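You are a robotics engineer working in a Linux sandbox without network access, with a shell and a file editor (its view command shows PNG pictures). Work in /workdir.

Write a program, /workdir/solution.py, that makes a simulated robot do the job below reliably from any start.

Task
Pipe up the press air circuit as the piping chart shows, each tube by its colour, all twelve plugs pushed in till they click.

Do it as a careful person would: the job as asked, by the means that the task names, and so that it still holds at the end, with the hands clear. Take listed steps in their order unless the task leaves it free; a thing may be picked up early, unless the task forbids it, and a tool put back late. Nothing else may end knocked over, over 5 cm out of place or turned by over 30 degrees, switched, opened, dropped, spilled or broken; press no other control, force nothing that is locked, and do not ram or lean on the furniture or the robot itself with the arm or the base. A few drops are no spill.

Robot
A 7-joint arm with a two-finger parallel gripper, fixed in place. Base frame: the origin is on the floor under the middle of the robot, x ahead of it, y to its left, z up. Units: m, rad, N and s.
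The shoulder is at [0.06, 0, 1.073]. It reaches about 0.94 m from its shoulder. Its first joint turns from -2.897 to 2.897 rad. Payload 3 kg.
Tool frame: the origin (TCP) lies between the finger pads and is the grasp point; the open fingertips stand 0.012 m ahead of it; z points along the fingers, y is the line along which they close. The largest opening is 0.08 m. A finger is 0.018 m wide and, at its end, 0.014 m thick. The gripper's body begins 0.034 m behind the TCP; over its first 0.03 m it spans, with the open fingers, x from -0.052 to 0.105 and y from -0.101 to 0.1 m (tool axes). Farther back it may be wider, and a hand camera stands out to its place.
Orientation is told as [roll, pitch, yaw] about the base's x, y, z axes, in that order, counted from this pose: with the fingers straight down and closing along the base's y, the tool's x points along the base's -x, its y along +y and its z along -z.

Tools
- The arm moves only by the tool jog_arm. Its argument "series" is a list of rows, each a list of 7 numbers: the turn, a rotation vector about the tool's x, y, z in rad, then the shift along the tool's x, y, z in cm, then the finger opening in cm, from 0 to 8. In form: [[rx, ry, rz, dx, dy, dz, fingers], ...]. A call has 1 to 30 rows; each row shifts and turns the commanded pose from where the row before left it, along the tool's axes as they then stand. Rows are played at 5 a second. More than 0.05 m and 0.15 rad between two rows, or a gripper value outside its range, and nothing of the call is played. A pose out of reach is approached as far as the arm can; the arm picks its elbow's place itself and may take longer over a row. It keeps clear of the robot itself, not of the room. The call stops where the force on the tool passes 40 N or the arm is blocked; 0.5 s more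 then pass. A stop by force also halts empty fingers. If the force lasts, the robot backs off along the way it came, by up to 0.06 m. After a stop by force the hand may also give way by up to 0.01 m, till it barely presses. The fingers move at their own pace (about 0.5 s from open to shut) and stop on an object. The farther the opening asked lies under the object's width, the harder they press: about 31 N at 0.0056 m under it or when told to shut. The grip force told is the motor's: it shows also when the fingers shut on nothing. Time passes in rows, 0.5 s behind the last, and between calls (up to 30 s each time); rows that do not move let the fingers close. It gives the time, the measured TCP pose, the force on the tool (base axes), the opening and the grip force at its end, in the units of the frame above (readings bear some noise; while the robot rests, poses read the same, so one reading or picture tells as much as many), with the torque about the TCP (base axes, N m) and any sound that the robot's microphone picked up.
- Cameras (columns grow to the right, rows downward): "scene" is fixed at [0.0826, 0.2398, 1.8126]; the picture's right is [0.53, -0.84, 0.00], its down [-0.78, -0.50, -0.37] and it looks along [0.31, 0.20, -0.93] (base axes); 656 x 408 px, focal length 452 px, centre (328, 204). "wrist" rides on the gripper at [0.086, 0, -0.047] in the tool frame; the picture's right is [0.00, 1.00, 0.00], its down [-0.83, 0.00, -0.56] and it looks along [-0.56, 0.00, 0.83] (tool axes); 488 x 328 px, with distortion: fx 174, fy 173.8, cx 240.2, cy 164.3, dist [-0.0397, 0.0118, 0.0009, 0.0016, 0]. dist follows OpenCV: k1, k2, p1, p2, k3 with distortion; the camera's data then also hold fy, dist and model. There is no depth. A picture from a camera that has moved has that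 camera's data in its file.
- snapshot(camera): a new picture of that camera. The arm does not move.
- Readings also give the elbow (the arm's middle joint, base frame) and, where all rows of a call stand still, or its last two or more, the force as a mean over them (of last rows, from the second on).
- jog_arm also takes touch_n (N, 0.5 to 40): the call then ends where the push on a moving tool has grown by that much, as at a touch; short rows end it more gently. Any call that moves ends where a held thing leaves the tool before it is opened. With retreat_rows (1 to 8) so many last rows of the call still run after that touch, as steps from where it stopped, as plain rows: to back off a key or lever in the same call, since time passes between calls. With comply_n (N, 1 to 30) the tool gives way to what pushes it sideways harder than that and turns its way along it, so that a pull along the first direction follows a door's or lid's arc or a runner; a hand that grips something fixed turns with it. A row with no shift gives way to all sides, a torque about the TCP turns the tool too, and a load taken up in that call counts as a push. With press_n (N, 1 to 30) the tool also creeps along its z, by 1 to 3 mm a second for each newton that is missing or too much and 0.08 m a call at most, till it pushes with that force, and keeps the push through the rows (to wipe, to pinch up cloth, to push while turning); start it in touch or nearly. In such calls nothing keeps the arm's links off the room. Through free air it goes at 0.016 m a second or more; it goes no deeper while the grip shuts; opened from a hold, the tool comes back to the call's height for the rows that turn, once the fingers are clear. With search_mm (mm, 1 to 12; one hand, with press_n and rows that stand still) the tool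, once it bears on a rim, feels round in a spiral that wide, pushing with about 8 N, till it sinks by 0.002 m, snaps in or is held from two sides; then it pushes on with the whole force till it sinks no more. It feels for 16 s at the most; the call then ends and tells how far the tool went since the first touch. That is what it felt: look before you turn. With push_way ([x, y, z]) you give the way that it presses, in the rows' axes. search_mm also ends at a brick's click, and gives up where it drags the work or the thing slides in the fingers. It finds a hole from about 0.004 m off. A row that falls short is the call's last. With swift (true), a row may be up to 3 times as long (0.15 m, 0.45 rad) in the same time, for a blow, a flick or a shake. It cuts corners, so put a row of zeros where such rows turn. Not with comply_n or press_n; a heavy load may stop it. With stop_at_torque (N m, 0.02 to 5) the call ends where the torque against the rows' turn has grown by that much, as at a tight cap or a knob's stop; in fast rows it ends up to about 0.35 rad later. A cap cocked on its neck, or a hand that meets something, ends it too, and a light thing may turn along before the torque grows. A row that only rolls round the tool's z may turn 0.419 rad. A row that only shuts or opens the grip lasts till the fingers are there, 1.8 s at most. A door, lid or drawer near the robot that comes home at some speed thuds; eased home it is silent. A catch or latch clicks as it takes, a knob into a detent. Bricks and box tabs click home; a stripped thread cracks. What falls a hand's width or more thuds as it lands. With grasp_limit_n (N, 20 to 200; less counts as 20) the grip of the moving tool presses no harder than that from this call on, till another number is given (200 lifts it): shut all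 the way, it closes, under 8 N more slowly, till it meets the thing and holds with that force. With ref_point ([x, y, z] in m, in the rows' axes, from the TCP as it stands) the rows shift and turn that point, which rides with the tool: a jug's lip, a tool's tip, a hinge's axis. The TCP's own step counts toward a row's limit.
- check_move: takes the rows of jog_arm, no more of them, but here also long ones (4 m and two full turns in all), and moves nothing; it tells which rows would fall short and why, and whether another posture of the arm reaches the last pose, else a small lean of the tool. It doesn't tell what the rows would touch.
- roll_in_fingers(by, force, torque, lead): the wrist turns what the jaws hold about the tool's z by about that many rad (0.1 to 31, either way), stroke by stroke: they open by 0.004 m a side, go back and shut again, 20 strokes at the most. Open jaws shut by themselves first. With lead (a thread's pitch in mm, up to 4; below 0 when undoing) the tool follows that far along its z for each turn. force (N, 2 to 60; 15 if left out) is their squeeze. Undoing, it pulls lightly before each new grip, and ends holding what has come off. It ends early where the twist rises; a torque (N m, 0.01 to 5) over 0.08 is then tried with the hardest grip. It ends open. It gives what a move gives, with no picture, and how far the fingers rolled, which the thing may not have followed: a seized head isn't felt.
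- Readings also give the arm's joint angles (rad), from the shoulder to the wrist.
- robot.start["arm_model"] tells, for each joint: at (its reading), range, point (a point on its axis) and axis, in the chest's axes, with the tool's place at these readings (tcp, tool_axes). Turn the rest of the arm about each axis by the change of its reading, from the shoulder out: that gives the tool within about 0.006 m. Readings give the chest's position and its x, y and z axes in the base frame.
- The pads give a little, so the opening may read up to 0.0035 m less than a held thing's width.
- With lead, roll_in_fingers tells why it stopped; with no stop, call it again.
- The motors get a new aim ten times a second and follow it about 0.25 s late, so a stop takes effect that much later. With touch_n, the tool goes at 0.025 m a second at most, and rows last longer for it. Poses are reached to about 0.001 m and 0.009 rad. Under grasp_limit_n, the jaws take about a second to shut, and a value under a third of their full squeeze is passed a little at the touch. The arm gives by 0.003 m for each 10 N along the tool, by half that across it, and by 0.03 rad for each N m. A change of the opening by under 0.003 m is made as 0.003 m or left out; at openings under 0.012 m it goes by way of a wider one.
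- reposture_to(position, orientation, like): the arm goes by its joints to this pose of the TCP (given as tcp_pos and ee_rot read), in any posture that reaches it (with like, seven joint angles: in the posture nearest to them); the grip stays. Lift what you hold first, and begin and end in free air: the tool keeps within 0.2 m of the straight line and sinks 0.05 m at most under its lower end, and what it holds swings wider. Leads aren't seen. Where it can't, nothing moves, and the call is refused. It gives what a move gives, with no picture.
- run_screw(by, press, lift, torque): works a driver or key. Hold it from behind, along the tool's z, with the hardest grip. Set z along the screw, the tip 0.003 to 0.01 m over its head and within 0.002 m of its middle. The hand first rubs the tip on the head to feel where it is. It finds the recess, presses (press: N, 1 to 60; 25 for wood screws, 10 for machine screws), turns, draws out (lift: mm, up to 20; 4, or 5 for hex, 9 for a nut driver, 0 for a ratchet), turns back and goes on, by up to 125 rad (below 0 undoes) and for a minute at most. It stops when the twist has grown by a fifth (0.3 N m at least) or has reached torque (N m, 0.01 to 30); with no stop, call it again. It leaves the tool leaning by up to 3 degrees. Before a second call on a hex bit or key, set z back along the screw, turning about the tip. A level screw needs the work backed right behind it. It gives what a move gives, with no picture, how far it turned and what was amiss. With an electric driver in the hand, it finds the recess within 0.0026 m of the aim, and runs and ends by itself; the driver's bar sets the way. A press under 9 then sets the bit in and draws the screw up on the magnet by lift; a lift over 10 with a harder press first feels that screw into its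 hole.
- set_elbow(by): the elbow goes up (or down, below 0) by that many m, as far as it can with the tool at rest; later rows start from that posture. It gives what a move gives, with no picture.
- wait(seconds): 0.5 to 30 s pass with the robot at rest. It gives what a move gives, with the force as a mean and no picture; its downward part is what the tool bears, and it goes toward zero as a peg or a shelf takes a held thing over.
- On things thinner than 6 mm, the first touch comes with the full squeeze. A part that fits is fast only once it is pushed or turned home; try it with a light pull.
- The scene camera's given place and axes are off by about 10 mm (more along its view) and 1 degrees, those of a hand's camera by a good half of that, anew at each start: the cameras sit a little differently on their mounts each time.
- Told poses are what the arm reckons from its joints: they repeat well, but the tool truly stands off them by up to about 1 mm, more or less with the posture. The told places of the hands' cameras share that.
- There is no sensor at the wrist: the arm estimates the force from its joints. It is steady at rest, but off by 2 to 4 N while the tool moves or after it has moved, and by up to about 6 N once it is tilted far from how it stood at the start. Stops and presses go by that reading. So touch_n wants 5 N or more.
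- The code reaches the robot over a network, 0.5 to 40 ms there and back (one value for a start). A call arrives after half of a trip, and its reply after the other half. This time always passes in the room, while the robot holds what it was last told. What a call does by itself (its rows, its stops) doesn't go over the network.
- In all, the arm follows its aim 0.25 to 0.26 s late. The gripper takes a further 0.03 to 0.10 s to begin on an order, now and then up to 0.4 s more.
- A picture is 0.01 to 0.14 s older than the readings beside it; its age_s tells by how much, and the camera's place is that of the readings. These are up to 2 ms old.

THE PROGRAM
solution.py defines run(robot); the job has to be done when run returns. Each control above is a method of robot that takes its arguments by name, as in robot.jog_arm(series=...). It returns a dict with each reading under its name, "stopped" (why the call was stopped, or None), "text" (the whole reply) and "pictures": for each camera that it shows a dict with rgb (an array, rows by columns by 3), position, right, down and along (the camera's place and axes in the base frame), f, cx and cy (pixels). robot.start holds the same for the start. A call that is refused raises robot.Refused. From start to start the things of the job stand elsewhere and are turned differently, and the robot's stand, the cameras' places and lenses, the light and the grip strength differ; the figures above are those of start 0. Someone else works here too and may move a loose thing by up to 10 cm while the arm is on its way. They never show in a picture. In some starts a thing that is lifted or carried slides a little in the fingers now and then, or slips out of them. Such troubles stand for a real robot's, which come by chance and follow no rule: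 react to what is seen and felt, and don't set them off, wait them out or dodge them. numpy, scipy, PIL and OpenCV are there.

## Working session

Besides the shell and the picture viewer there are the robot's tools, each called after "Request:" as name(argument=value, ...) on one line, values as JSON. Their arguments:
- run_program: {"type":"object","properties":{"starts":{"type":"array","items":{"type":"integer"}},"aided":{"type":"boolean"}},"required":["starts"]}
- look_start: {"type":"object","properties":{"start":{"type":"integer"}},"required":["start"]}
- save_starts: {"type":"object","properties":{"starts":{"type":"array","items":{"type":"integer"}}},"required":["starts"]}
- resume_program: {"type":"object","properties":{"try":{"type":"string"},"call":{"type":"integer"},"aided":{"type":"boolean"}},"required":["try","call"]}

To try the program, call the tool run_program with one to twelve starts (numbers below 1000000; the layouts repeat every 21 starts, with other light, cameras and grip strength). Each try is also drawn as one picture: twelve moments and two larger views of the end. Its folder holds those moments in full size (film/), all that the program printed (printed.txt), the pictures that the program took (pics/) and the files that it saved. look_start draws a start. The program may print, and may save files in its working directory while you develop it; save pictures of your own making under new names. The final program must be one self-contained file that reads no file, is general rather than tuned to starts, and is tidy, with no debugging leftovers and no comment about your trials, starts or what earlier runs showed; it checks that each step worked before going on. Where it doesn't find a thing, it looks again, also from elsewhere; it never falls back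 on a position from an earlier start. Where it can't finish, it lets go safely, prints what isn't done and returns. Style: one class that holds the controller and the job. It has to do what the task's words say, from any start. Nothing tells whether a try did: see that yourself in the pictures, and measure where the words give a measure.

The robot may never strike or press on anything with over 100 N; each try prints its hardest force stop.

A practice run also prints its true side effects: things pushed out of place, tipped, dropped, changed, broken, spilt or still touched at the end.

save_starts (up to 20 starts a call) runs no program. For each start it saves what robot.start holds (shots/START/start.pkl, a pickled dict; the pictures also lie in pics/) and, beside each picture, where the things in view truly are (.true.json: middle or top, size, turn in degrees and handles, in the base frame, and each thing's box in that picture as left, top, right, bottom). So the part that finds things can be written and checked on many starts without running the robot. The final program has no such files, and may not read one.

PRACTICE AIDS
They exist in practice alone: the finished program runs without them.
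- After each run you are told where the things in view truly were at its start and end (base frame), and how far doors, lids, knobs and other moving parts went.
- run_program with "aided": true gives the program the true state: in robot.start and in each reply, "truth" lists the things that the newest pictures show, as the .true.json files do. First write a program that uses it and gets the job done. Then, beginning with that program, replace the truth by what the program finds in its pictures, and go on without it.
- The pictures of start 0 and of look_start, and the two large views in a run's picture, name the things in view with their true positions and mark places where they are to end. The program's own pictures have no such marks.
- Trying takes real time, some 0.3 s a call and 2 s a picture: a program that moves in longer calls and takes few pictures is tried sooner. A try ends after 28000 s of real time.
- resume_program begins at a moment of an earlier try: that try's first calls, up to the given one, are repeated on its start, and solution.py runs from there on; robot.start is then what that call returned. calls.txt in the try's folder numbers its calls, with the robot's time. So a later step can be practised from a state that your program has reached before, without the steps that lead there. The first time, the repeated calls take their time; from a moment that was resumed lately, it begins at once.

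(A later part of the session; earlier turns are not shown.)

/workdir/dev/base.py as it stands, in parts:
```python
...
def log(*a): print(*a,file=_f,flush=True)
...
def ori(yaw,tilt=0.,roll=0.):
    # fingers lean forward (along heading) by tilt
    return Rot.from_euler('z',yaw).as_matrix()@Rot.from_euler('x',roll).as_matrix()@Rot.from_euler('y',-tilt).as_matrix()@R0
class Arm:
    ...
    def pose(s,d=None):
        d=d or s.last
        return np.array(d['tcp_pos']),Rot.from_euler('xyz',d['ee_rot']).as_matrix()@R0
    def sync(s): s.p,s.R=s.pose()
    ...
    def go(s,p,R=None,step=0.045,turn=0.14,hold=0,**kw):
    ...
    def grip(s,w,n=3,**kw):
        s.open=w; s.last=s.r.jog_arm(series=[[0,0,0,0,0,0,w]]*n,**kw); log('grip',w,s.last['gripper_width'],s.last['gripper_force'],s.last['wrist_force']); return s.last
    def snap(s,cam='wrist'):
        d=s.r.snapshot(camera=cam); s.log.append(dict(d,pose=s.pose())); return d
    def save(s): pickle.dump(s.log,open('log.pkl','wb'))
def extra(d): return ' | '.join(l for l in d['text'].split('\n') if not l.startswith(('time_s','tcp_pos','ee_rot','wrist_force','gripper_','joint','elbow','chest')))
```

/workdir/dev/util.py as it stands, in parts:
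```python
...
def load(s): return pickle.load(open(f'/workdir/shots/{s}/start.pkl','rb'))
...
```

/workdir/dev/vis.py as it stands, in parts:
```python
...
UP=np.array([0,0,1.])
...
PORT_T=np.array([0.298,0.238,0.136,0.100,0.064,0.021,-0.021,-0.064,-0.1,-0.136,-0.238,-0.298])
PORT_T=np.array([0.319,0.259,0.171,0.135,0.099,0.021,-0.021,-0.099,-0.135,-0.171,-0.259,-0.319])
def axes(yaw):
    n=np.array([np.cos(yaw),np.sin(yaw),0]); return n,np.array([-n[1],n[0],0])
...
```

Request:
run_program(starts=[10], aided=true)

```text
start 10: the program ran to its end; ended at 43 s after 47 calls; force stops 0; side effects: green tube a is still touched; picture: runs/005_start10/film.png
truly, at the start (base frame, m): yellow air tube middle [0.178, 0.462, 0.744]; yellow plug middle [0.054, 0.552, 0.747], turned -127.0 degrees; yellow plug middle [0.302, 0.371, 0.747], turned 54.0 degrees; blue air tube middle [0.321, 0.526, 0.744]; blue plug middle [0.233, 0.651, 0.747], turned 35.0 degrees; blue plug middle [0.409, 0.4, 0.747], turned -147.0 degrees; red air tube middle [0.287, 0.618, 0.745]; red plug middle [0.232, 0.761, 0.747], turned -158.0 degrees; red plug middle [0.34, 0.474, 0.747], turned 2.0 degrees; green air tube middle [0.464, 0.273, 0.744]; green plug middle [0.362, 0.388, 0.747], turned 45.0 degrees; green plug middle [0.555, 0.15, 0.747], turned -161.0 degrees; black air tube middle [0.552, 0.201, 0.748]; black plug middle [0.4, 0.22, 0.747], turned -92.0 degrees; black plug middle [0.704, 0.176, 0.747], turned 76.0 degrees; white air tube middle [0.595, 0.328, 0.744]
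truly, at the end (base frame, m): blue plug middle [0.233, 0.651, 0.747], turned 35.0 degrees; red air tube middle [0.287, 0.618, 0.745]; red plug middle [0.232, 0.761, 0.747], turned -158.0 degrees; green air tube middle [0.476, 0.282, 0.758]; green plug middle [0.578, 0.401, 0.774], turned -93.0 degrees; green plug middle [0.375, 0.162, 0.746], turned 56.0 degrees; black air tube middle [0.54, 0.217, 0.745]; black plug middle [0.389, 0.238, 0.749], turned 32.0 degrees; black plug middle [0.692, 0.196, 0.748], turned -53.0 degrees; white air tube middle [0.595, 0.328, 0.744]; white plug middle [0.488, 0.438, 0.747], turned 45.0 degrees; white plug middle [0.702, 0.218, 0.747], turned -137.0 degrees; piping chart middle [0.605, 0.674, 0.873], turned -42.0 degrees
```

```bash
cd /workdir; tail -n +14 runs/005_start10/dbg.txt | cut -c1-250; cat > dev/show.py <<'E'
import sys,pickle,cv2,numpy as np
L=pickle.load(open(sys.argv[1]+'/log.pkl','rb'))
T=[]
for d in L:
    c,p=list(d['pictures'].items())[0]; im=p['rgb'][:,:,::-1]
    if c=='wrist': im=cv2.resize(im[::-1,::-1][:230,94:394],(480,368),interpolation=cv2.INTER_CUBIC)
    else: im=cv2.resize(im[20:,140:646],(480,368),interpolation=cv2.INTER_CUBIC)
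    T.append(im)
while len(T)%4: T.append(0*T[0])
cv2.imwrite('/workdir/v/a.png',np.vstack([np.hstack(T[i:i+4]) for i in range(0,len(T),4)]))
E
python3 dev/show.py runs/005_start10
```

```text
[{'name': 'green plug', 'centre': [0.362, 0.388, 0.747], 'size': [0.014, 0.014, 0.041], 'yaw': 45.0, 'tilt': 90, 'foot_top_z': [0.74, 0.754]}, {'name': 'green plug', 'centre': [0.555, 0.15, 0.747], 'size': [0.014, 0.014, 0.041], 'yaw': -161.0, 'tilt'
go [0.3679 0.3821 0.8346] err [0.2 0.3 0.6] [ 0.0015 -0.     -0.0017] F [0.1, 1.0, 0.7] w 0.0304 0.0 None t 28.9 []
go [0.3679 0.3821 0.7746] err [ 0.2 -0.2 -0.5] [-0.0011 -0.      0.0031] F [-0.7, -0.3, 1.6] w 0.0304 0.0 None t 29.8 []
go [0.3679 0.3821 0.7506] err [-0.2 -0.1  3.2] [0.0009 0.002  0.0031] F [-2.1, -0.6, -0.3] w 0.0304 0.1 stopped in row 7: the force on the tool changed by as much as was asked; the commanded pose now lies on the row's line, as far along as the tool g
time_s: 31.9
tcp_pos: [0.3677, 0.382, 0.7538]
ee_rot: [0.0, -0.298, 2.353]
wrist_force: [-2.1, -0.6, -0.3]
ft_torque: [0.15, -0.34, 0.09]
gripper_width: 0.0304
gripper_force: 0.1
joint angles: [0.208, 0.609, 0.559, 2.382, -0.04, 0.257, -1.628]
elbow: [0.2839, 0.0921, 1.2921]
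joints allow a turn about the tool's z of: [4.363, -2.793]
chest position: [0.0001, 0.0002, 1.073]
chest axes: [[1.0, 0.0, 0.0], [0.0, 1.0, 0.0], [0.0, 0.0, 1.0]]
stopped in row 7: the force on the tool changed by as much as was asked; the commanded pose now lies on the row's line, as far along as the tool got
ft_torque: [0.15, -0.34, 0.09] | stopped in row 7: the force on the tool changed by as much as was asked; the commanded pose now lies on the row's line, as far along as the tool got
go [0.3677 0.382  0.7548] err [ 0.1 -0.2 -0.1] [ 0.0009 -0.      0.0031] F [-2.2, -0.5, -1.0] w 0.0304 0.0 None t 32.6 []
grip 0 0.0127 45.5 [-1.6, -0.2, -0.3]
go [0.3677 0.382  0.8048] err [0.  0.  0.2] [-0.0034  0.     -0.0046] F [-0.2, -0.4, -1.0] w 0.0127 44.8 None t 34.8 []
go [0.3677 0.382  0.9248] err [ 0.6 -0.3 -0.4] [-0.0031  0.     -0.0036] F [0.1, 0.5, 0.2] w 0.0127 44.9 None t 36.0 []
go [0.3677 0.382  1.1048] err [-0.2 -0.5  0.3] [-0.0014  0.     -0.0046] F [0.0, -0.5, -0.8] w 0.0124 45.1 None t 37.3 []
go [0.5325 0.2155 1.0761] err [0.8 0.2 0. ] [-0.0038  0.     -0.0059] F [-1.2, 0.5, -0.3] w 0.0124 45.0 None t 40.2 []
go [0.5324 0.3569 0.8761] err [ 0.4  0.7 -0.9] [-0.0021  0.     -0.0002] F [-0.4, -0.1, 1.1] w 0.0124 44.7 None t 42.2 []
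go [0.5732 0.3977 0.7837] err [-1.6 -2.  -2.5] [0.0022 0.009  0.0008] F [-8.1, -8.5, -1.4] w 0.0124 45.0 None t 43.3 []
```

View /workdir/v/a.png

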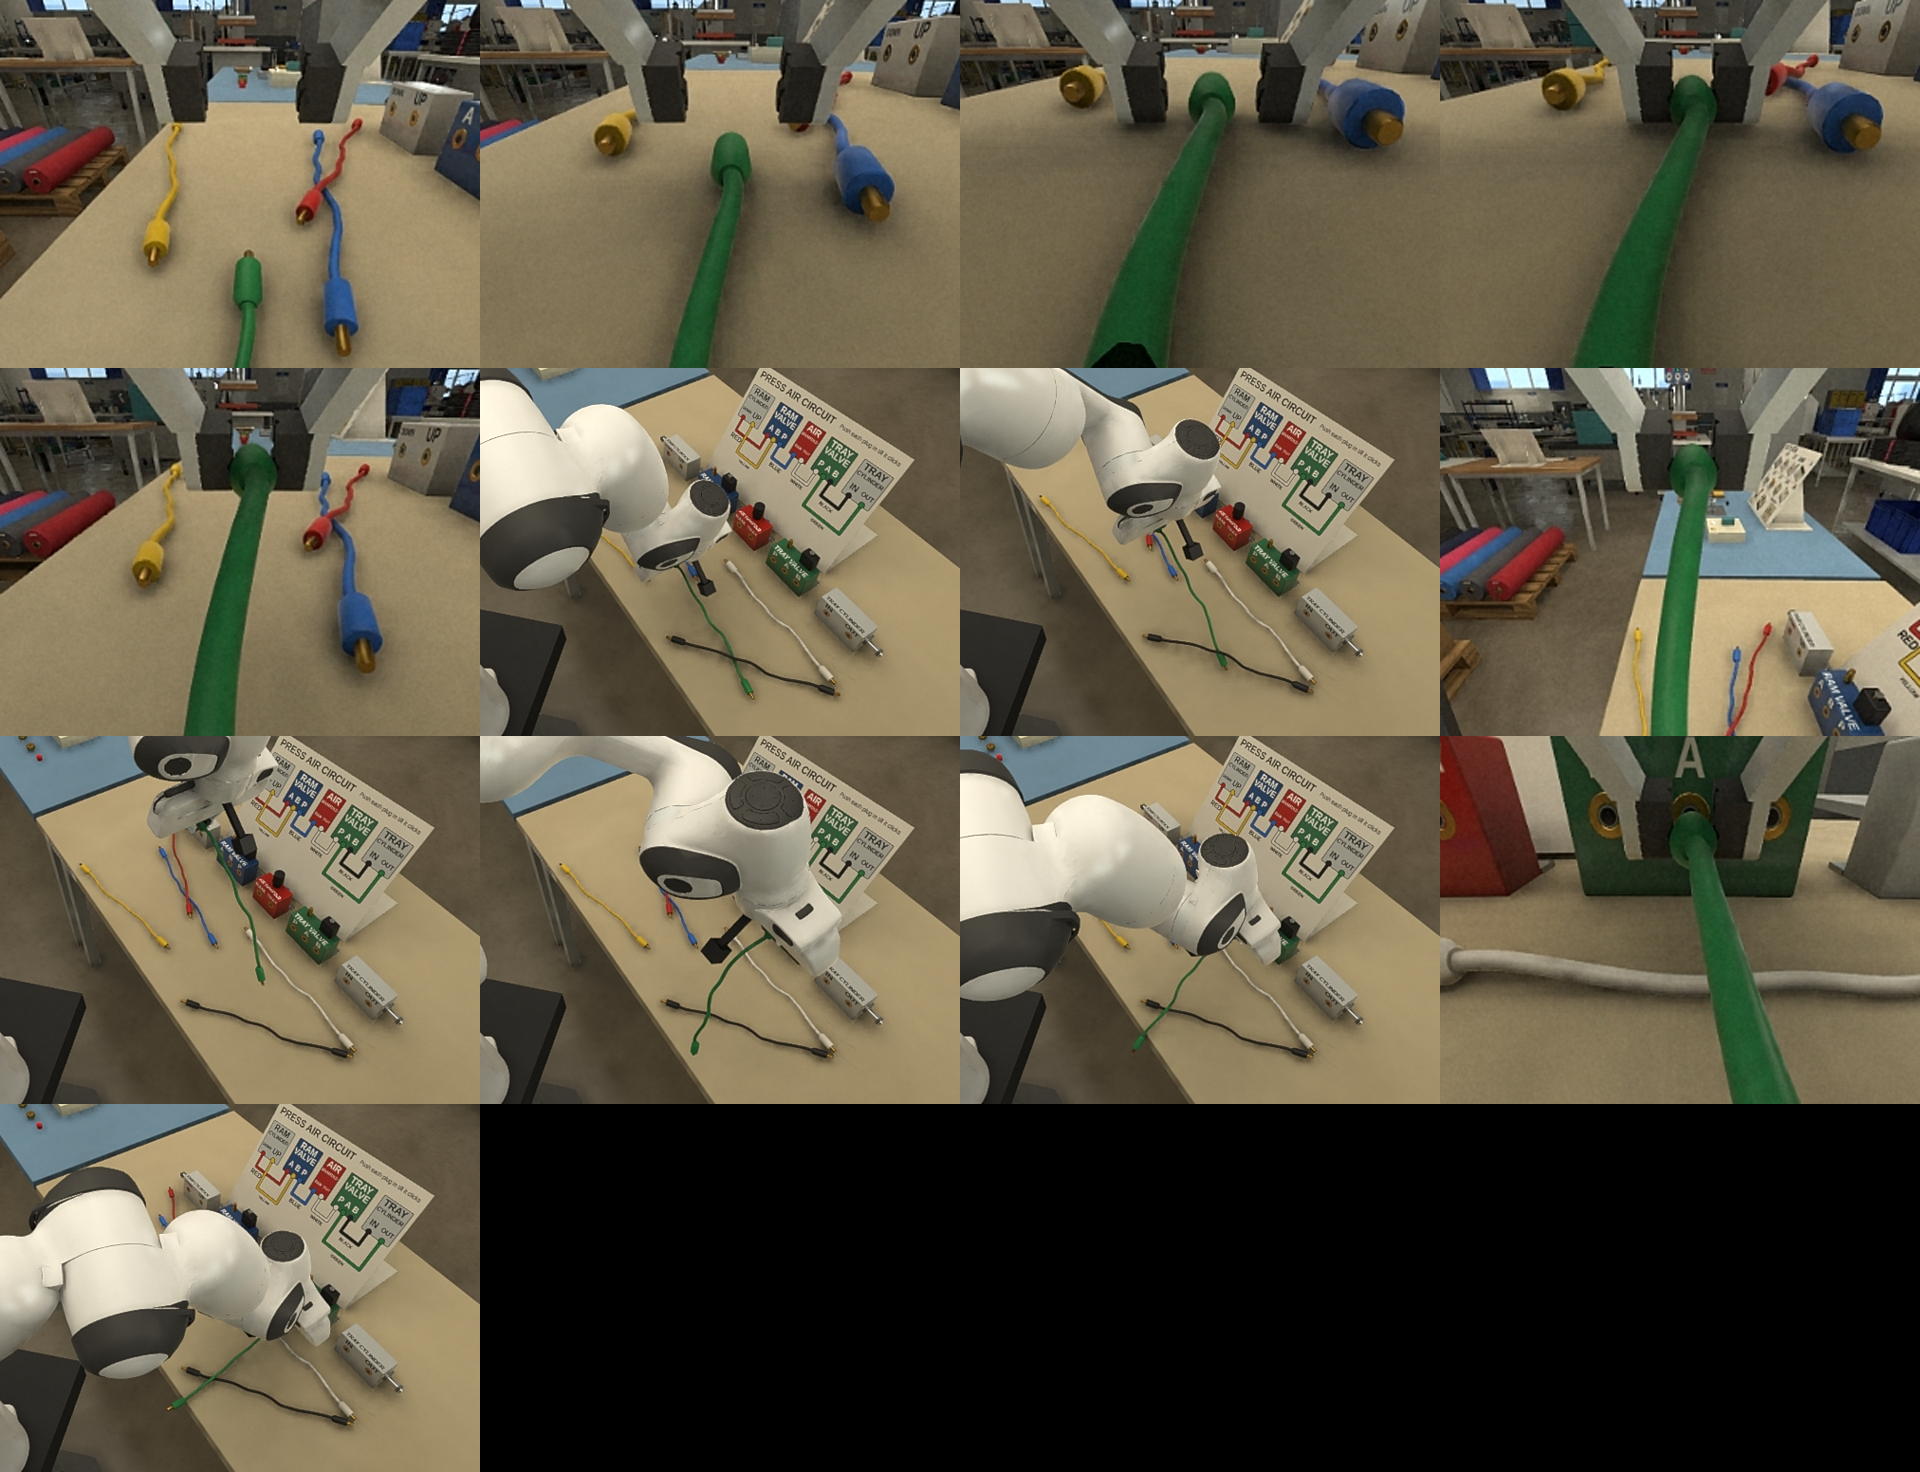

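```bash
cd /workdir; sed -n 36,41p runs/005_start10/calls.txt; cat > solution.py <<'E'
import sys,os,time
sys.path.insert(0,'/workdir/dev')
from base import *
from vis import *
def run(robot):
    a=Arm(robot); a.open=0
    fix,o,yaw=pickle.load(open('/workdir/dev/cal10.pkl','rb')); n,t=axes(yaw); tilt=0.3
    def tr(): log([(x['centre'],x['yaw'],x['tilt'],'tn',np.round([(x['centre']-o)@t,(x['centre']-o)@n],3)) for x in a.log[-1]['truth'] if x['name']=='green plug'])
    a.snap('scene'); tr()
    R=ori(yaw,tilt); P=o+PORT_T[11]*t
    a.go(P-0.10*n+0.3*UP,ori(yaw-0.9,tilt)); a.snap('scene'); tr()
    a.go(P-0.07*n+0.06*UP,ori(yaw-0.9,tilt)); a.snap('scene'); tr()
    off=-(0.7548-0.747)/np.cos(tilt)*R[:,2]
    a.go(P-0.04*n+off,R); a.snap(); a.snap('scene'); tr()
    a.go(P-0.04*n+off,R,hold=2)
    for i in range(16):
        a.go(P-(0.032-0.0015*i)*n+off,R,hold=1); log(round(0.032-0.0015*i,4),((a.pose()[0]-off-P)@n).round(4),extra(a.last))
        if np.array(a.last['wrist_force'])@n<-30: break
    a.snap()
    a.go(a.p-0.006*n,R,hold=1)
    a.grip(2.4); a.snap()
    a.go(a.p+0.04*UP-0.02*n,R); a.snap()
    a.go(o-0.2*n-0.15*t+0.2*UP,ori(yaw,-0.25)); a.snap(); tr(); a.snap('scene')
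    a.save()
E
```

```text
36 36.0 s jog_arm
37 36.0 s snapshot
38 37.3 s jog_arm
39 37.3 s snapshot
40 37.3 s snapshot
41 40.2 s jog_arm
```

Request:
resume_program(try="runs/005_start10", call=39, aided=true)

```text
start 10: the program ran to its end; ended at 63 s after 31 calls; force stops 0; side effects: none; picture: runs/006_start10/film.png
truly, at the start (base frame, m): yellow air tube middle [0.178, 0.462, 0.744]; yellow plug middle [0.054, 0.552, 0.747], turned -127.0 degrees; yellow plug middle [0.302, 0.371, 0.747], turned 54.0 degrees; blue air tube middle [0.321, 0.526, 0.744]; blue plug middle [0.233, 0.651, 0.747], turned 35.0 degrees; blue plug middle [0.409, 0.4, 0.747], turned -147.0 degrees; red air tube middle [0.287, 0.618, 0.745]; red plug middle [0.232, 0.761, 0.747], turned -158.0 degrees; red plug middle [0.34, 0.474, 0.747], turned 2.0 degrees; green air tube middle [0.464, 0.273, 0.744]; green plug middle [0.362, 0.388, 0.747], turned 45.0 degrees; green plug middle [0.555, 0.15, 0.747], turned -161.0 degrees; black air tube middle [0.552, 0.201, 0.748]; black plug middle [0.4, 0.22, 0.747], turned -92.0 degrees; black plug middle [0.704, 0.176, 0.747], turned 76.0 degrees; white air tube middle [0.595, 0.328, 0.744]
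truly, at the end (base frame, m): yellow air tube middle [0.178, 0.462, 0.744]; yellow plug middle [0.302, 0.371, 0.747], turned 54.0 degrees; blue air tube middle [0.321, 0.526, 0.744]; blue plug middle [0.233, 0.651, 0.747], turned 35.0 degrees; blue plug middle [0.409, 0.4, 0.747], turned -147.0 degrees; red air tube middle [0.287, 0.618, 0.745]; red plug middle [0.232, 0.761, 0.747], turned -158.0 degrees; red plug middle [0.34, 0.474, 0.747], turned 2.0 degrees; green air tube middle [0.58, 0.246, 0.748]; green plug middle [0.733, 0.253, 0.748], turned 115.0 degrees; green plug middle [0.426, 0.243, 0.747], turned -91.0 degrees; black air tube middle [0.54, 0.216, 0.745]; black plug middle [0.388, 0.236, 0.748], turned -61.0 degrees; black plug middle [0.692, 0.194, 0.748], turned 48.0 degrees; white air tube middle [0.595, 0.328, 0.744]; white plug middle [0.488, 0.438, 0.747], turned 44.0 degrees
```

```bash
cd /workdir; cut -c1-200 runs/006_start10/dbg.txt | sed 's/go .*err/go/'; python3 dev/show.py runs/006_start10
```

```text
[([0.362, 0.388, 1.097], -4.0, 89, 'tn', array([ 0.008, -0.198])), ([0.512, 0.243, 0.896], -48.0, 28, 'tn', array([-0.201, -0.195]))]
go [-0.  -1.1 -0.6] [-0.0001  0.002  -0.0002] F [-1.2, 0.2, -0.5] w 0.0124 44.6 None t 41.4 []
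[([0.672, 0.224, 1.068], -138.0, 88, 'tn', array([-0.328, -0.095])), ([0.524, 0.267, 0.836], 164.0, 11, 'tn', array([-0.193, -0.17 ]))]
go [-0.4 -0.7 -0.5] [-0.0006  0.     -0.0021] F [-0.2, 0.5, -0.7] w 0.0124 45.6 None t 43.1 []
[([0.693, 0.245, 0.828], -138.0, 88, 'tn', array([-0.328, -0.066]))]
go [-0.4 -1.8 -0.5] [ 0.0003 -0.      0.0075] F [-1.4, 1.2, -0.1] w 0.0124 44.9 None t 45.0 []
[([0.711, 0.271, 0.776], -88.0, 88, 'tn', array([-0.322, -0.035])), ([0.424, 0.246, 0.748], -141.0, 86, 'tn', array([-0.137, -0.255]))]
go [-0.4 -1.8 -0.1] [ 0.0006 -0.      0.0084] F [-1.5, 1.4, 0.1] w 0.0124 45.5 None t 46.1 []
go [-0.1 -1.4 -0.7] [-0.0018 -0.      0.0008] F [-1.3, -0.6, 0.0] w 0.0127 45.0 None t 47.0 []
0.032 -0.0331 ft_torque: [-0.02, -0.18, -0.07]
go [-0.3 -1.3 -0.7] [-0.0018 -0.      0.0008] F [-1.8, -0.7, 0.0] w 0.0127 44.8 None t 48.0 []
0.0305 -0.0316 ft_torque: [0.01, -0.16, -0.08]
go [-0.6 -1.2 -0.9] [-0.0018 -0.      0.0008] F [-1.2, -1.4, -0.4] w 0.0127 44.8 None t 48.9 []
0.029 -0.0302 ft_torque: [0.03, -0.21, 0.06]
go [-0.  -1.  -0.6] [-0.0018 -0.      0.0008] F [-0.8, -1.6, -0.8] w 0.0127 44.5 None t 49.8 []
0.0275 -0.0283 ft_torque: [0.1, -0.12, -0.06]
go [-0.6 -1.  -0.8] [-0.0018 -0.      0.0008] F [-0.4, -1.8, -0.8] w 0.0127 45.4 None t 50.6 []
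0.026 -0.0271 ft_torque: [0.18, -0.05, -0.07]
go [-0.5 -1.9 -0.7] [-0.0018 -0.      0.0008] F [-0.8, -1.1, -0.8] w 0.0127 45.2 None t 51.5 []
0.0245 -0.0262 ft_torque: [0.01, -0.17, -0.15]
go [-0.9 -2.6 -0.9] [-0.0015  0.002   0.0017] F [-4.1, -4.0, -0.1] w 0.0127 44.6 None t 52.5 []
0.023 -0.0255 ft_torque: [-0.05, -0.05, -0.06]
go [-2.  -3.6 -0.9] [-0.0015  0.003   0.0017] F [-7.0, -7.1, 1.2] w 0.0127 44.9 None t 53.4 []
0.0215 -0.0254 ft_torque: [-0.05, -0.06, -0.07]
go [-2.8 -4.6 -0.9] [-0.0021  0.005  -0.0002] F [-9.7, -8.0, 1.4] w 0.0127 44.8 None t 54.2 []
0.02 -0.0253 ft_torque: [-0.09, -0.06, -0.07]
go [-3.8 -5.6 -0.9] [-0.0021  0.007  -0.0002] F [-14.0, -10.8, 2.4] w 0.0127 45.6 None t 55.1 []
0.0185 -0.0251 ft_torque: [-0.06, -0.02, -0.02]
go [-4.9 -6.6 -0.9] [-0.0012  0.009   0.0027] F [-17.5, -13.5, 3.3] w 0.0127 44.6 None t 56.1 []
0.017 -0.0251 ft_torque: [-0.06, -0.02, -0.01]
go [-5.7 -7.5 -0.9] [-0.0035  0.014   0.0018] F [-23.4, -16.7, 3.3] w 0.0127 45.2 None t 57.0 []
0.0155 -0.0249 ft_torque: [-0.11, 0.08, 0.08]
go [-6.6 -8.4 -0.9] [-0.0038  0.015   0.0008] F [-26.4, -17.9, 4.0] w 0.0127 44.6 None t 57.9 []
0.014 -0.0246 ft_torque: [-0.1, 0.12, 0.1]
go [-2.3 -4.  -1.3] [-0.0015  0.007   0.0018] F [-7.0, -6.2, -1.0] w 0.0127 44.7 None t 58.8 []
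grip 2.4 0.0236 0.0 [-0.6, -0.3, -0.4]
go [-1.4 -1.5 -0.1] [0.0028 0.     0.0027] F [-1.2, 1.4, -0.5] w 0.0236 0.0 None t 61.0 []
go [ 0.  -1.3 -0.6] [ 0.0001 -0.004   0.0076] F [1.1, -0.8, -0.6] w 0.0236 0.0 None t 62.9 []
[([0.733, 0.253, 0.748], 115.0, 85, 'tn', array([-0.35 , -0.032])), ([0.426, 0.243, 0.747], -91.0, 90, 'tn', array([-0.14 , -0.256]))]
```

View /workdir/v/a.png

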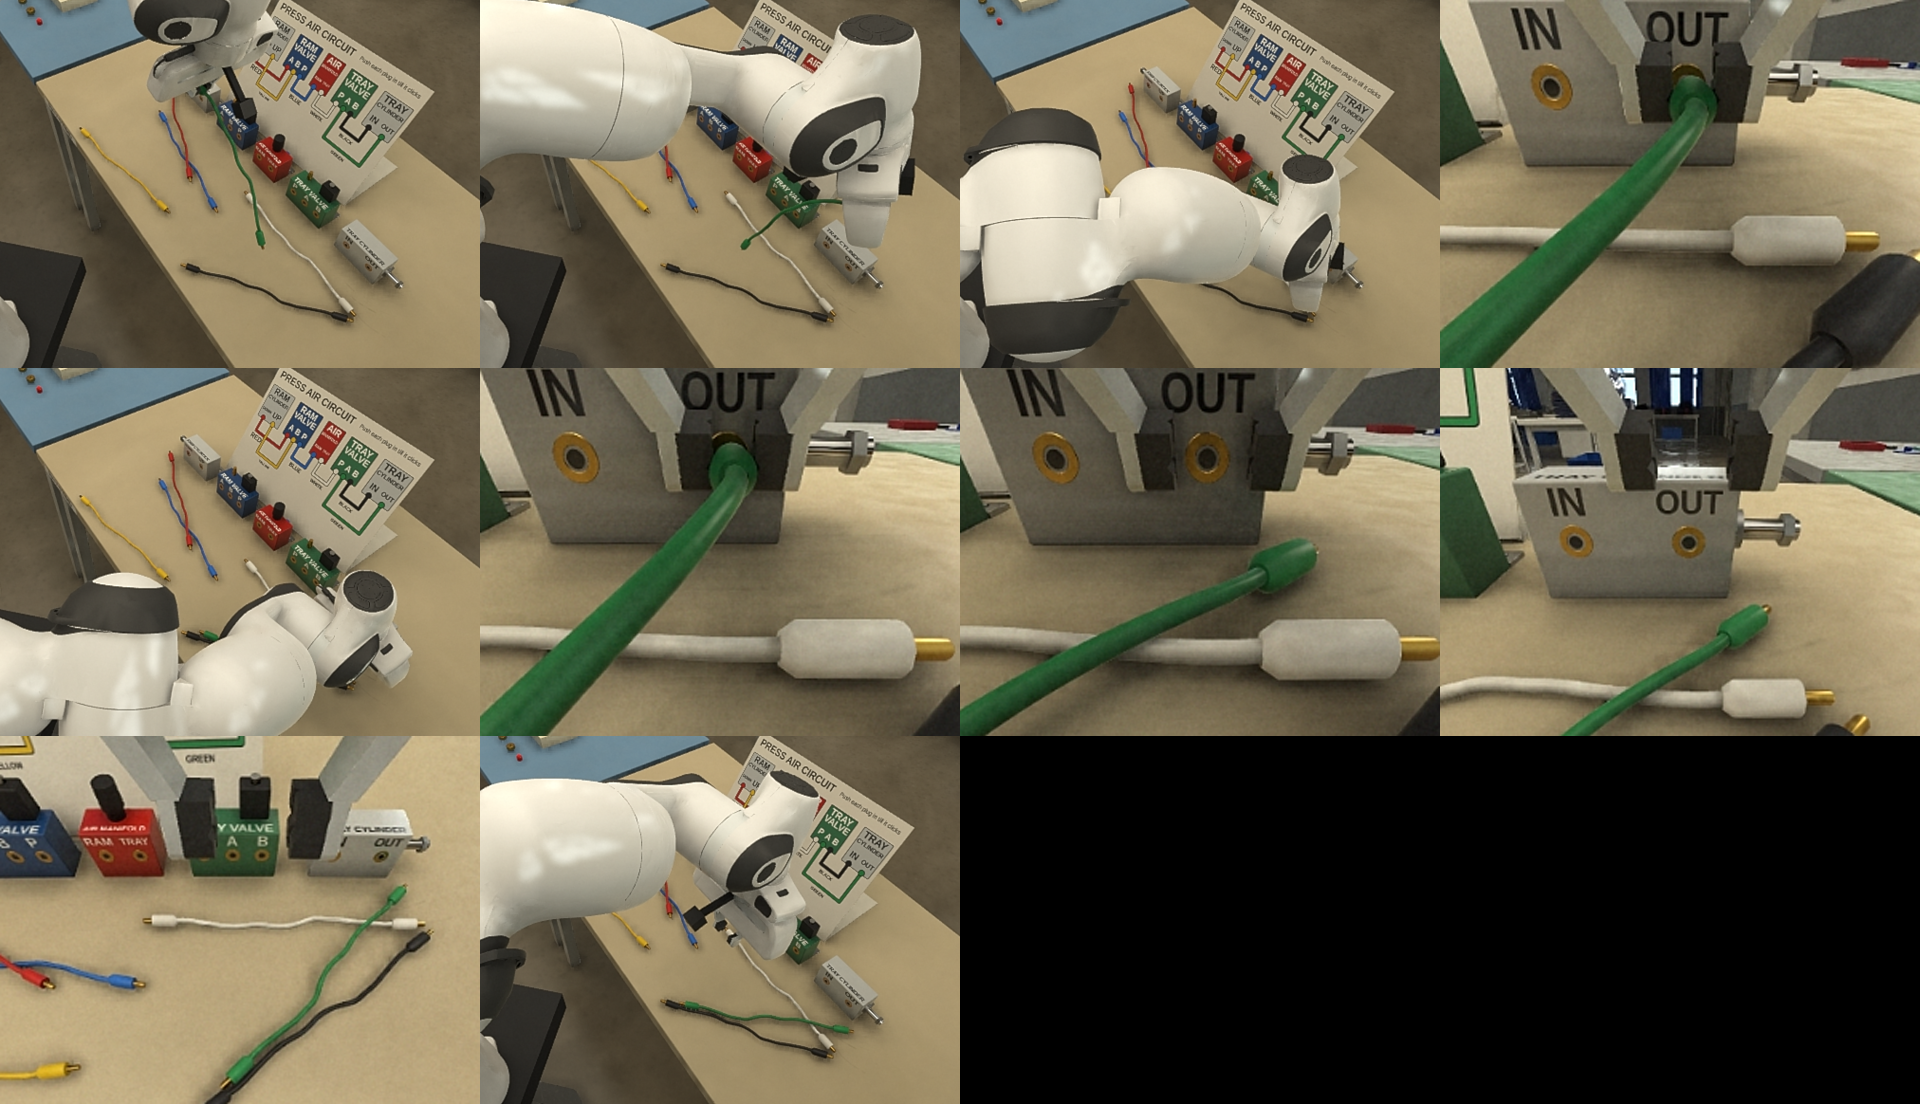

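```bash
cd /workdir; grep -n "" runs/006_start10/calls.txt | sed -n 45,50p; cat >> dev/base.py <<'E'
def settle(a,p,R,tol=0.0003):
    a.go(p,R,hold=1)
    for i in range(4):
        pm,Rm=a.pose(); e=p-pm
        if np.linalg.norm(e)<tol: break
        a.go(a.p+e,a.R,hold=1)
E
cat > solution.py <<'E'
import sys,os,time
sys.path.insert(0,'/workdir/dev')
from base import *
from vis import *
def run(robot):
    a=Arm(robot); a.open=0
    fix,o,yaw=pickle.load(open('/workdir/dev/cal10.pkl','rb')); n,t=axes(yaw); tilt=0.3
    R=ori(yaw,tilt); P=o+PORT_T[11]*t
    off=-(0.7548-0.747)/np.cos(tilt)*R[:,2]
    F=np.array([t,n,UP])
    for dt,dz in [(0,0),(1,0),(2,0),(3,0),(-1,0),(-2,0),(0,1),(0,2),(0,3),(0,-1),(0,-2),(1,1),(1,-1),(2,1),(2,-1)]:
        Q=P+off+0.001*(dt*t+dz*UP)
        settle(a,Q-0.029*n,R); p0=a.pose()[0]
        a.go(a.p+0.0075*n,hold=1)
        log('RES',dt,dz,(F@(p0-off-P)*1000).round(1),(F@(a.pose()[0]-off-P)*1000).round(1),(F@a.last['wrist_force']).round(1),extra(a.last))
        a.go(a.p-0.008*n)
    settle(a,P+off-0.028*n+0.002*t+0.002*UP,R); a.snap()
    d=robot.jog_arm(series=[[0,0,0,0,0,0,0]]*10,press_n=25,search_mm=4,push_way=(R.T@n).tolist()); a.last=d; a.sync()
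    log('RES',(F@(a.pose()[0]-off-P)*1000).round(1),(F@a.last['wrist_force']).round(1),d['time_s'],extra(d),list(d))
    a.snap()
    a.save()
E
```

```text
45:45 45.0 s jog_arm
46:46 45.0 s snapshot
47:47 45.0 s snapshot
48:48 46.1 s jog_arm
49:49 47.0 s jog_arm
50:50 48.0 s jog_arm
```

Request:
resume_program(try="runs/006_start10", call=47)

```text
start 10: the program ran to its end; ended at 155 s after 107 calls; force stops 0; side effects: green tube a is still touched; picture: runs/007_start10/film.png
truly, at the start (base frame, m): yellow air tube middle [0.178, 0.462, 0.744]; yellow plug middle [0.054, 0.552, 0.747], turned -127.0 degrees; yellow plug middle [0.302, 0.371, 0.747], turned 54.0 degrees; blue air tube middle [0.321, 0.526, 0.744]; blue plug middle [0.233, 0.651, 0.747], turned 35.0 degrees; blue plug middle [0.409, 0.4, 0.747], turned -147.0 degrees; red air tube middle [0.287, 0.618, 0.745]; red plug middle [0.232, 0.761, 0.747], turned -158.0 degrees; red plug middle [0.34, 0.474, 0.747], turned 2.0 degrees; green air tube middle [0.464, 0.273, 0.744]; green plug middle [0.362, 0.388, 0.747], turned 45.0 degrees; green plug middle [0.555, 0.15, 0.747], turned -161.0 degrees; black air tube middle [0.552, 0.201, 0.748]; black plug middle [0.4, 0.22, 0.747], turned -92.0 degrees; black plug middle [0.704, 0.176, 0.747], turned 76.0 degrees; white air tube middle [0.595, 0.328, 0.744]
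truly, at the end (base frame, m): yellow air tube middle [0.178, 0.462, 0.744]; yellow plug middle [0.054, 0.552, 0.747], turned -127.0 degrees; blue air tube middle [0.321, 0.526, 0.744]; blue plug middle [0.233, 0.651, 0.747], turned 35.0 degrees; blue plug middle [0.409, 0.4, 0.747], turned -147.0 degrees; red air tube middle [0.287, 0.618, 0.745]; red plug middle [0.232, 0.761, 0.747], turned -158.0 degrees; red plug middle [0.34, 0.474, 0.747], turned 2.0 degrees; green air tube middle [0.584, 0.232, 0.758]; green plug middle [0.72, 0.284, 0.781], turned 13.0 degrees; black air tube middle [0.539, 0.211, 0.745]; black plug middle [0.388, 0.237, 0.749], turned -64.0 degrees; black plug middle [0.692, 0.195, 0.748], turned 54.0 degrees; white air tube middle [0.595, 0.328, 0.744]; white plug middle [0.488, 0.438, 0.747], turned 45.0 degrees; white plug middle [0.702, 0.218, 0.747], turned -137.0 degrees
```

```bash
cd /workdir; grep RES runs/007_start10/dbg.txt | cut -c1-700; tail -n 8 runs/007_start10/dbg.txt | cut -c1-140
```

```text
RES 0 0 [  0.7 -29.3  -0.6] [  0.5 -22.8  -1.1] [ 0.4 -4.7 -0.7] ft_torque: [0.14, -0.03, 0.06]
RES 1 0 [  1.  -29.2  -0.3] [  0.5 -22.8  -0.9] [-1.3 -5.6 -0.8] ft_torque: [0.05, -0.12, -0.1]
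RES 2 0 [  3.  -29.4  -0.6] [  2.6 -25.4  -1.4] [  0.7 -12.9   1.3] ft_torque: [0.07, -0.09, 0.01]
RES 3 0 [  2.7 -28.5   0.5] [  2.4 -25.6  -0.5] [  1.1 -12.5   0.7] ft_torque: [0.16, -0.11, 0.11]
RES -1 0 [ -1.1 -28.7   0.1] [ -1.  -25.4  -0.6] [  0.9 -13.2   0.8] ft_torque: [0.09, -0.11, 0.07]
RES -2 0 [ -2.2 -28.7   0.3] [ -2.5 -25.3  -0.6] [  2.1 -10.    0.5] ft_torque: [-0.17, 0.05, -0.02]
RES 0 1 [ -0.1 -28.8  -0.5] [  0.2 -22.5  -1.1] [ 0.6 -4.4 -1.5] ft_torque: [0.01, -0.25, -0.14]
RES 0 2 [ -0.3 -29.2   3. ] [ -0.8 -25.    1.7] [  1.1 -13.2   1.4] ft_torque: [0.02, -0.18, -0.09]
RES 0 3 [ -0.1 -29.2   2.4] [  0.1 -24.9   1.7] [ 1.2 -8.7  0. ] ft_torque: [-0.14, -0.13, -0.05]
RES 0 -1 [  0.1 -29.7  -0.9] [  0.4 -22.7  -1.2] [-0.1 -4.2 -1.1] ft_torque: [0.12, -0.23, -0.01]
RES 0 -2 [  0.2 -29.2  -2. ] [  0.4 -22.5  -1.8] [-0.7 -4.8 -0.4] ft_torque: [0.12, -0.25, 0.01]
RES 1 1 [  1.  -29.1   1.1] [  1.  -24.9   0.4] [ 0.9 -9.8  0.1] ft_torque: [0.0, -0.06, 0.14]
RES 1 -1 [  0.5 -28.6  -0.8] [  0.4 -22.1  -2.1] [-1.3 -3.3 -2.1] ft_torque: [-0.12, -0.19, -0.19]
RES 2 1 [  1.5 -28.6   1.5] [  1.8 -24.6   0.6] [ 1.4 -8.6 -0.5] ft_torque: [0.06, -0.11, 0.01]
RES 2 -1 [  2.5 -29.5  -1.4] [  2.8 -24.6  -2.2] [  1.8 -11.3   1.8] ft_torque: [0.01, -0.26, 0.03]
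RES [  1.9 -23.4   1.4] [-1.7 -4.1  0.9] 154.6 mean force: [-6.35, -6.05, 0.0] | ft_torque: [0.0, 0.03, 0.04] | the tool went since the first touch: [0.0012, 0.0007, -0.0004] ['stopped', 'text', 'time_s', 'tcp_pos', 'ee_rot', 'wrist_force', 'mean force', 'ft_torque', 'gripper_width', 'gripper_force', 'joint angles', 'elbow', "joints allow a turn about the tool's z of", 'the tool went since the first touch', 'chest position', 'chest axes', 'pictures']
go [0.7092 0.2752 0.782 ] err [0.5 0.9 0.5] [-0.0008 -0.      0.0008] F [-1.0, 0.4, 0.7] w 0.0127 44.6 None t 133.0 []
go [0.7146 0.2805 0.782 ] err [-1.7 -0.8 -0.3] [-0.0018  0.005   0.0008] F [-9.3, -6.7, 1.8] w 0.0127 44.5 None t 133.9 []
RES 2 -1 [  2.5 -29.5  -1.4] [  2.8 -24.6  -2.2] [  1.8 -11.3   1.8] ft_torque: [0.01, -0.26, 0.03]
go [0.7089 0.2748 0.782 ] err [0.7 1.1 0.2] [-0.0021 -0.002  -0.0002] F [-1.0, 0.6, 0.0] w 0.0127 44.9 None t 134.6 []
go [0.7111 0.2768 0.7859] err [0.7 1.1 0.2] [-0.0021  0.     -0.0002] F [-1.6, -0.7, -0.4] w 0.0127 45.4 None t 135.5 []
go [0.7104 0.2757 0.7856] err [0.9 1.  0.5] [-0.0021  0.     -0.0002] F [-0.8, -0.6, -0.4] w 0.0127 45.3 None t 136.4 []
go [0.7101 0.2757 0.7854] err [1.2 1.  0.6] [-0.0021  0.     -0.0002] F [-0.8, -0.5, -0.5] w 0.0127 44.7 None t 137.3 []
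RES [  1.9 -23.4   1.4] [-1.7 -4.1  0.9] 154.6 mean force: [-6.35, -6.05, 0.0] | ft_torque: [0.0, 0.03, 0.04] | the tool went since the firs
```

```bash
cd /workdir; cat > solution.py <<'E'
import sys,os,time
sys.path.insert(0,'/workdir/dev')
from base import *
from vis import *
def run(robot):
    a=Arm(robot); a.open=0
    fix,o,yaw=pickle.load(open('/workdir/dev/cal10.pkl','rb')); n,t=axes(yaw); tilt=0.3
    R=ori(yaw,tilt); P=o+PORT_T[11]*t
    off=-(0.7548-0.747)/np.cos(tilt)*R[:,2]
    F=np.array([t,n,UP])
    def rep(): log('RES',(F@(a.p-off-P)*1000).round(1),(F@(a.pose()[0]-off-P)*1000).round(1),(F@a.last['wrist_force']).round(1),a.last['gripper_width'],extra(a.last),[k for k in a.last if 'sound' in k or 'hear' in k])
    Q=P+off+0.001*(0.6*t-0.7*UP)
    settle(a,Q-0.029*n,R); a.snap()
    a.go(a.p+0.005*n); rep()
    for i in range(14):
        a.go(a.p+0.0015*n); rep()
        if np.array(a.last['wrist_force'])@n<-30: break
    a.snap()
    for i in range(6):
        a.go(a.p-0.002*n); rep()
        if np.array(a.last['wrist_force'])@n>3: break
    a.grip(2.4); a.snap()
    a.go(a.pose()[0]+0.04*UP,R); a.snap()
    a.go(P-0.05*n+0.05*t+0.04*UP,ori(yaw-0.8,0.1)); a.snap()
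    # hand clearance at the solenoids
    a.go(a.p+0.1*UP-0.04*n); a.grip(1.3)
    for k in [4,9]:
      for tilt in [0.3,0.2,0.1]:
        R=ori(yaw,tilt); P=o+PORT_T[k]*t; off=-0.007*R[:,2]
        a.go(P+off-0.06*n+0.05*UP,R); a.go(P+off-0.04*n)
        a.go(P+off-0.011*n,step=0.003,touch_n=5); log('RES',k,tilt); rep()
        a.go(P+off-0.06*n); a.go(a.p+0.05*UP)
    a.go(o-0.2*n-0.15*t+0.2*UP,ori(yaw,-0.25)); a.grip(8); a.snap(); a.snap('scene')
    a.save()
E
```

```text
(no output)
```

Request:
resume_program(try="runs/006_start10", call=47)

```text
start 10: the program ran to its end; ended at 105 s after 62 calls; force stops 0; side effects: none; picture: runs/008_start10/film.png
truly, at the start (base frame, m): yellow air tube middle [0.178, 0.462, 0.744]; yellow plug middle [0.054, 0.552, 0.747], turned -127.0 degrees; yellow plug middle [0.302, 0.371, 0.747], turned 54.0 degrees; blue air tube middle [0.321, 0.526, 0.744]; blue plug middle [0.233, 0.651, 0.747], turned 35.0 degrees; blue plug middle [0.409, 0.4, 0.747], turned -147.0 degrees; red air tube middle [0.287, 0.618, 0.745]; red plug middle [0.232, 0.761, 0.747], turned -158.0 degrees; red plug middle [0.34, 0.474, 0.747], turned 2.0 degrees; green air tube middle [0.464, 0.273, 0.744]; green plug middle [0.362, 0.388, 0.747], turned 45.0 degrees; green plug middle [0.555, 0.15, 0.747], turned -161.0 degrees; black air tube middle [0.552, 0.201, 0.748]; black plug middle [0.4, 0.22, 0.747], turned -92.0 degrees; black plug middle [0.704, 0.176, 0.747], turned 76.0 degrees; white air tube middle [0.595, 0.328, 0.744]
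truly, at the end (base frame, m): yellow air tube middle [0.178, 0.462, 0.744]; yellow plug middle [0.302, 0.371, 0.747], turned 54.0 degrees; blue air tube middle [0.321, 0.526, 0.744]; blue plug middle [0.233, 0.651, 0.747], turned 35.0 degrees; blue plug middle [0.409, 0.4, 0.747], turned -147.0 degrees; red air tube middle [0.287, 0.618, 0.745]; red plug middle [0.232, 0.761, 0.747], turned -158.0 degrees; red plug middle [0.34, 0.474, 0.747], turned 2.0 degrees; green air tube middle [0.578, 0.247, 0.747]; green plug middle [0.731, 0.253, 0.748], turned 114.0 degrees; green plug middle [0.425, 0.243, 0.747], turned -91.0 degrees; black air tube middle [0.54, 0.215, 0.745]; black plug middle [0.387, 0.236, 0.748], turned -76.0 degrees; black plug middle [0.692, 0.194, 0.748], turned 62.0 degrees; white air tube middle [0.595, 0.328, 0.744]; white plug middle [0.488, 0.438, 0.747], turned 44.0 degrees
```

```bash
cd /workdir; grep RES runs/008_start10/dbg.txt | cut -c1-200;  python3 dev/show.py runs/008_start10
```

```text
RES [  0.7 -24.4  -1.1] [  1.3 -25.6  -2.2] [ 0.1 -5.4  0.2] 0.0127 ft_torque: [-0.03, -0.05, 0.03] []
RES [  0.7 -22.9  -1.1] [  1.3 -25.6  -2.1] [  2.1 -11.    0.9] 0.0127 ft_torque: [0.0, -0.04, 0.1] []
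RES [  0.7 -21.4  -1.1] [  1.1 -25.6  -2.1] [  2.6 -14.9   1.7] 0.0127 ft_torque: [-0.08, -0.05, 0.11] []
RES [  0.7 -19.9  -1.1] [  1.1 -25.5  -2. ] [  2.9 -19.3   2.4] 0.0127 ft_torque: [-0.07, -0.02, 0.15] []
RES [  0.7 -18.4  -1.1] [  1.1 -25.5  -2. ] [  3.3 -23.8   3.4] 0.0127 ft_torque: [-0.11, -0.01, 0.12] []
RES [  0.7 -16.9  -1.1] [  1.1 -25.4  -1.9] [  3.3 -28.5   4.6] 0.0127 ft_torque: [-0.07, -0.01, 0.17] []
RES [  0.7 -15.4  -1.1] [  1.  -25.3  -2.4] [  5.2 -35.1   5.4] 0.0127 ft_torque: [-0.11, 0.09, 0.24] []
RES [  0.7 -17.4  -1.1] [  1.  -25.3  -2.6] [  3.8 -28.4   4.4] 0.0127 ft_torque: [-0.07, 0.04, 0.2] []
RES [  0.7 -19.4  -1.1] [  1.  -25.3  -2.7] [  3.  -19.8   3. ] 0.0127 ft_torque: [-0.08, -0.01, 0.13] []
RES [  0.7 -21.4  -1.1] [  1.4 -25.4  -2.4] [  2.8 -15.3   1.7] 0.0127 ft_torque: [-0.1, 0.02, 0.12] []
RES [  0.7 -23.4  -1.1] [  1.4 -25.4  -2.2] [ 0.8 -7.1 -1.2] 0.0127 ft_torque: [-0.11, -0.06, 0.09] []
RES [  0.7 -25.4  -1.1] [  1.8 -25.4  -1.2] [ 0.  -1.1  0.9] 0.0127 ft_torque: [0.04, -0.03, -0.06] []
RES [  0.7 -27.4  -1.1] [  1.  -27.1  -1.2] [0.2 0.4 0.6] 0.0127 ft_torque: [-0.03, -0.02, -0.02] []
RES 4 0.3
RES [  0.4 -12.5  -0.2] [  0.4 -12.5  -0.2] [ 0.1 -1.3 -0.9] 0.0127 ft_torque: [0.05, -0.2, 0.02] | stopped in row 10: the force on the tool changed by as much as was asked; the commanded pose now lie
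RES 4 0.2
RES [  0.1 -18.8  -0.3] [  0.1 -18.8  -0.3] [-0.6  0.1 -1.4] 0.0127 ft_torque: [0.04, 0.03, -0.07] | stopped in row 9: the force on the tool changed by as much as was asked; the commanded pose now lie
RES 4 0.1
RES [ -0.1 -25.3  -0.2] [ -0.1 -25.3  -0.2] [-0.7 -0.7 -1.1] 0.0127 ft_torque: [0.13, -0.16, 0.05] | stopped in row 7: the force on the tool changed by as much as was asked; the commanded pose now lie
RES 9 0.3
RES [ -0. -11.   0.] [ -0.  -10.4   0.6] [ 1.5 -1.8 -0.6] 0.0127 ft_torque: [-0.06, -0.33, -0.16] []
RES 9 0.2
RES [ -0.1 -18.6  -0. ] [ -0.1 -18.6  -0. ] [-0.1 -1.4 -0.2] 0.0127 ft_torque: [0.04, -0.22, -0.01] | stopped in row 9: the force on the tool changed by as much as was asked; the commanded pose now li
RES 9 0.1
RES [  0.1 -24.8  -0.1] [  0.1 -24.8  -0.1] [-0.6 -2.8 -0.1] 0.0127 ft_torque: [0.19, -0.18, -0.02] | stopped in row 7: the force on the tool changed by as much as was asked; the commanded pose now li
```

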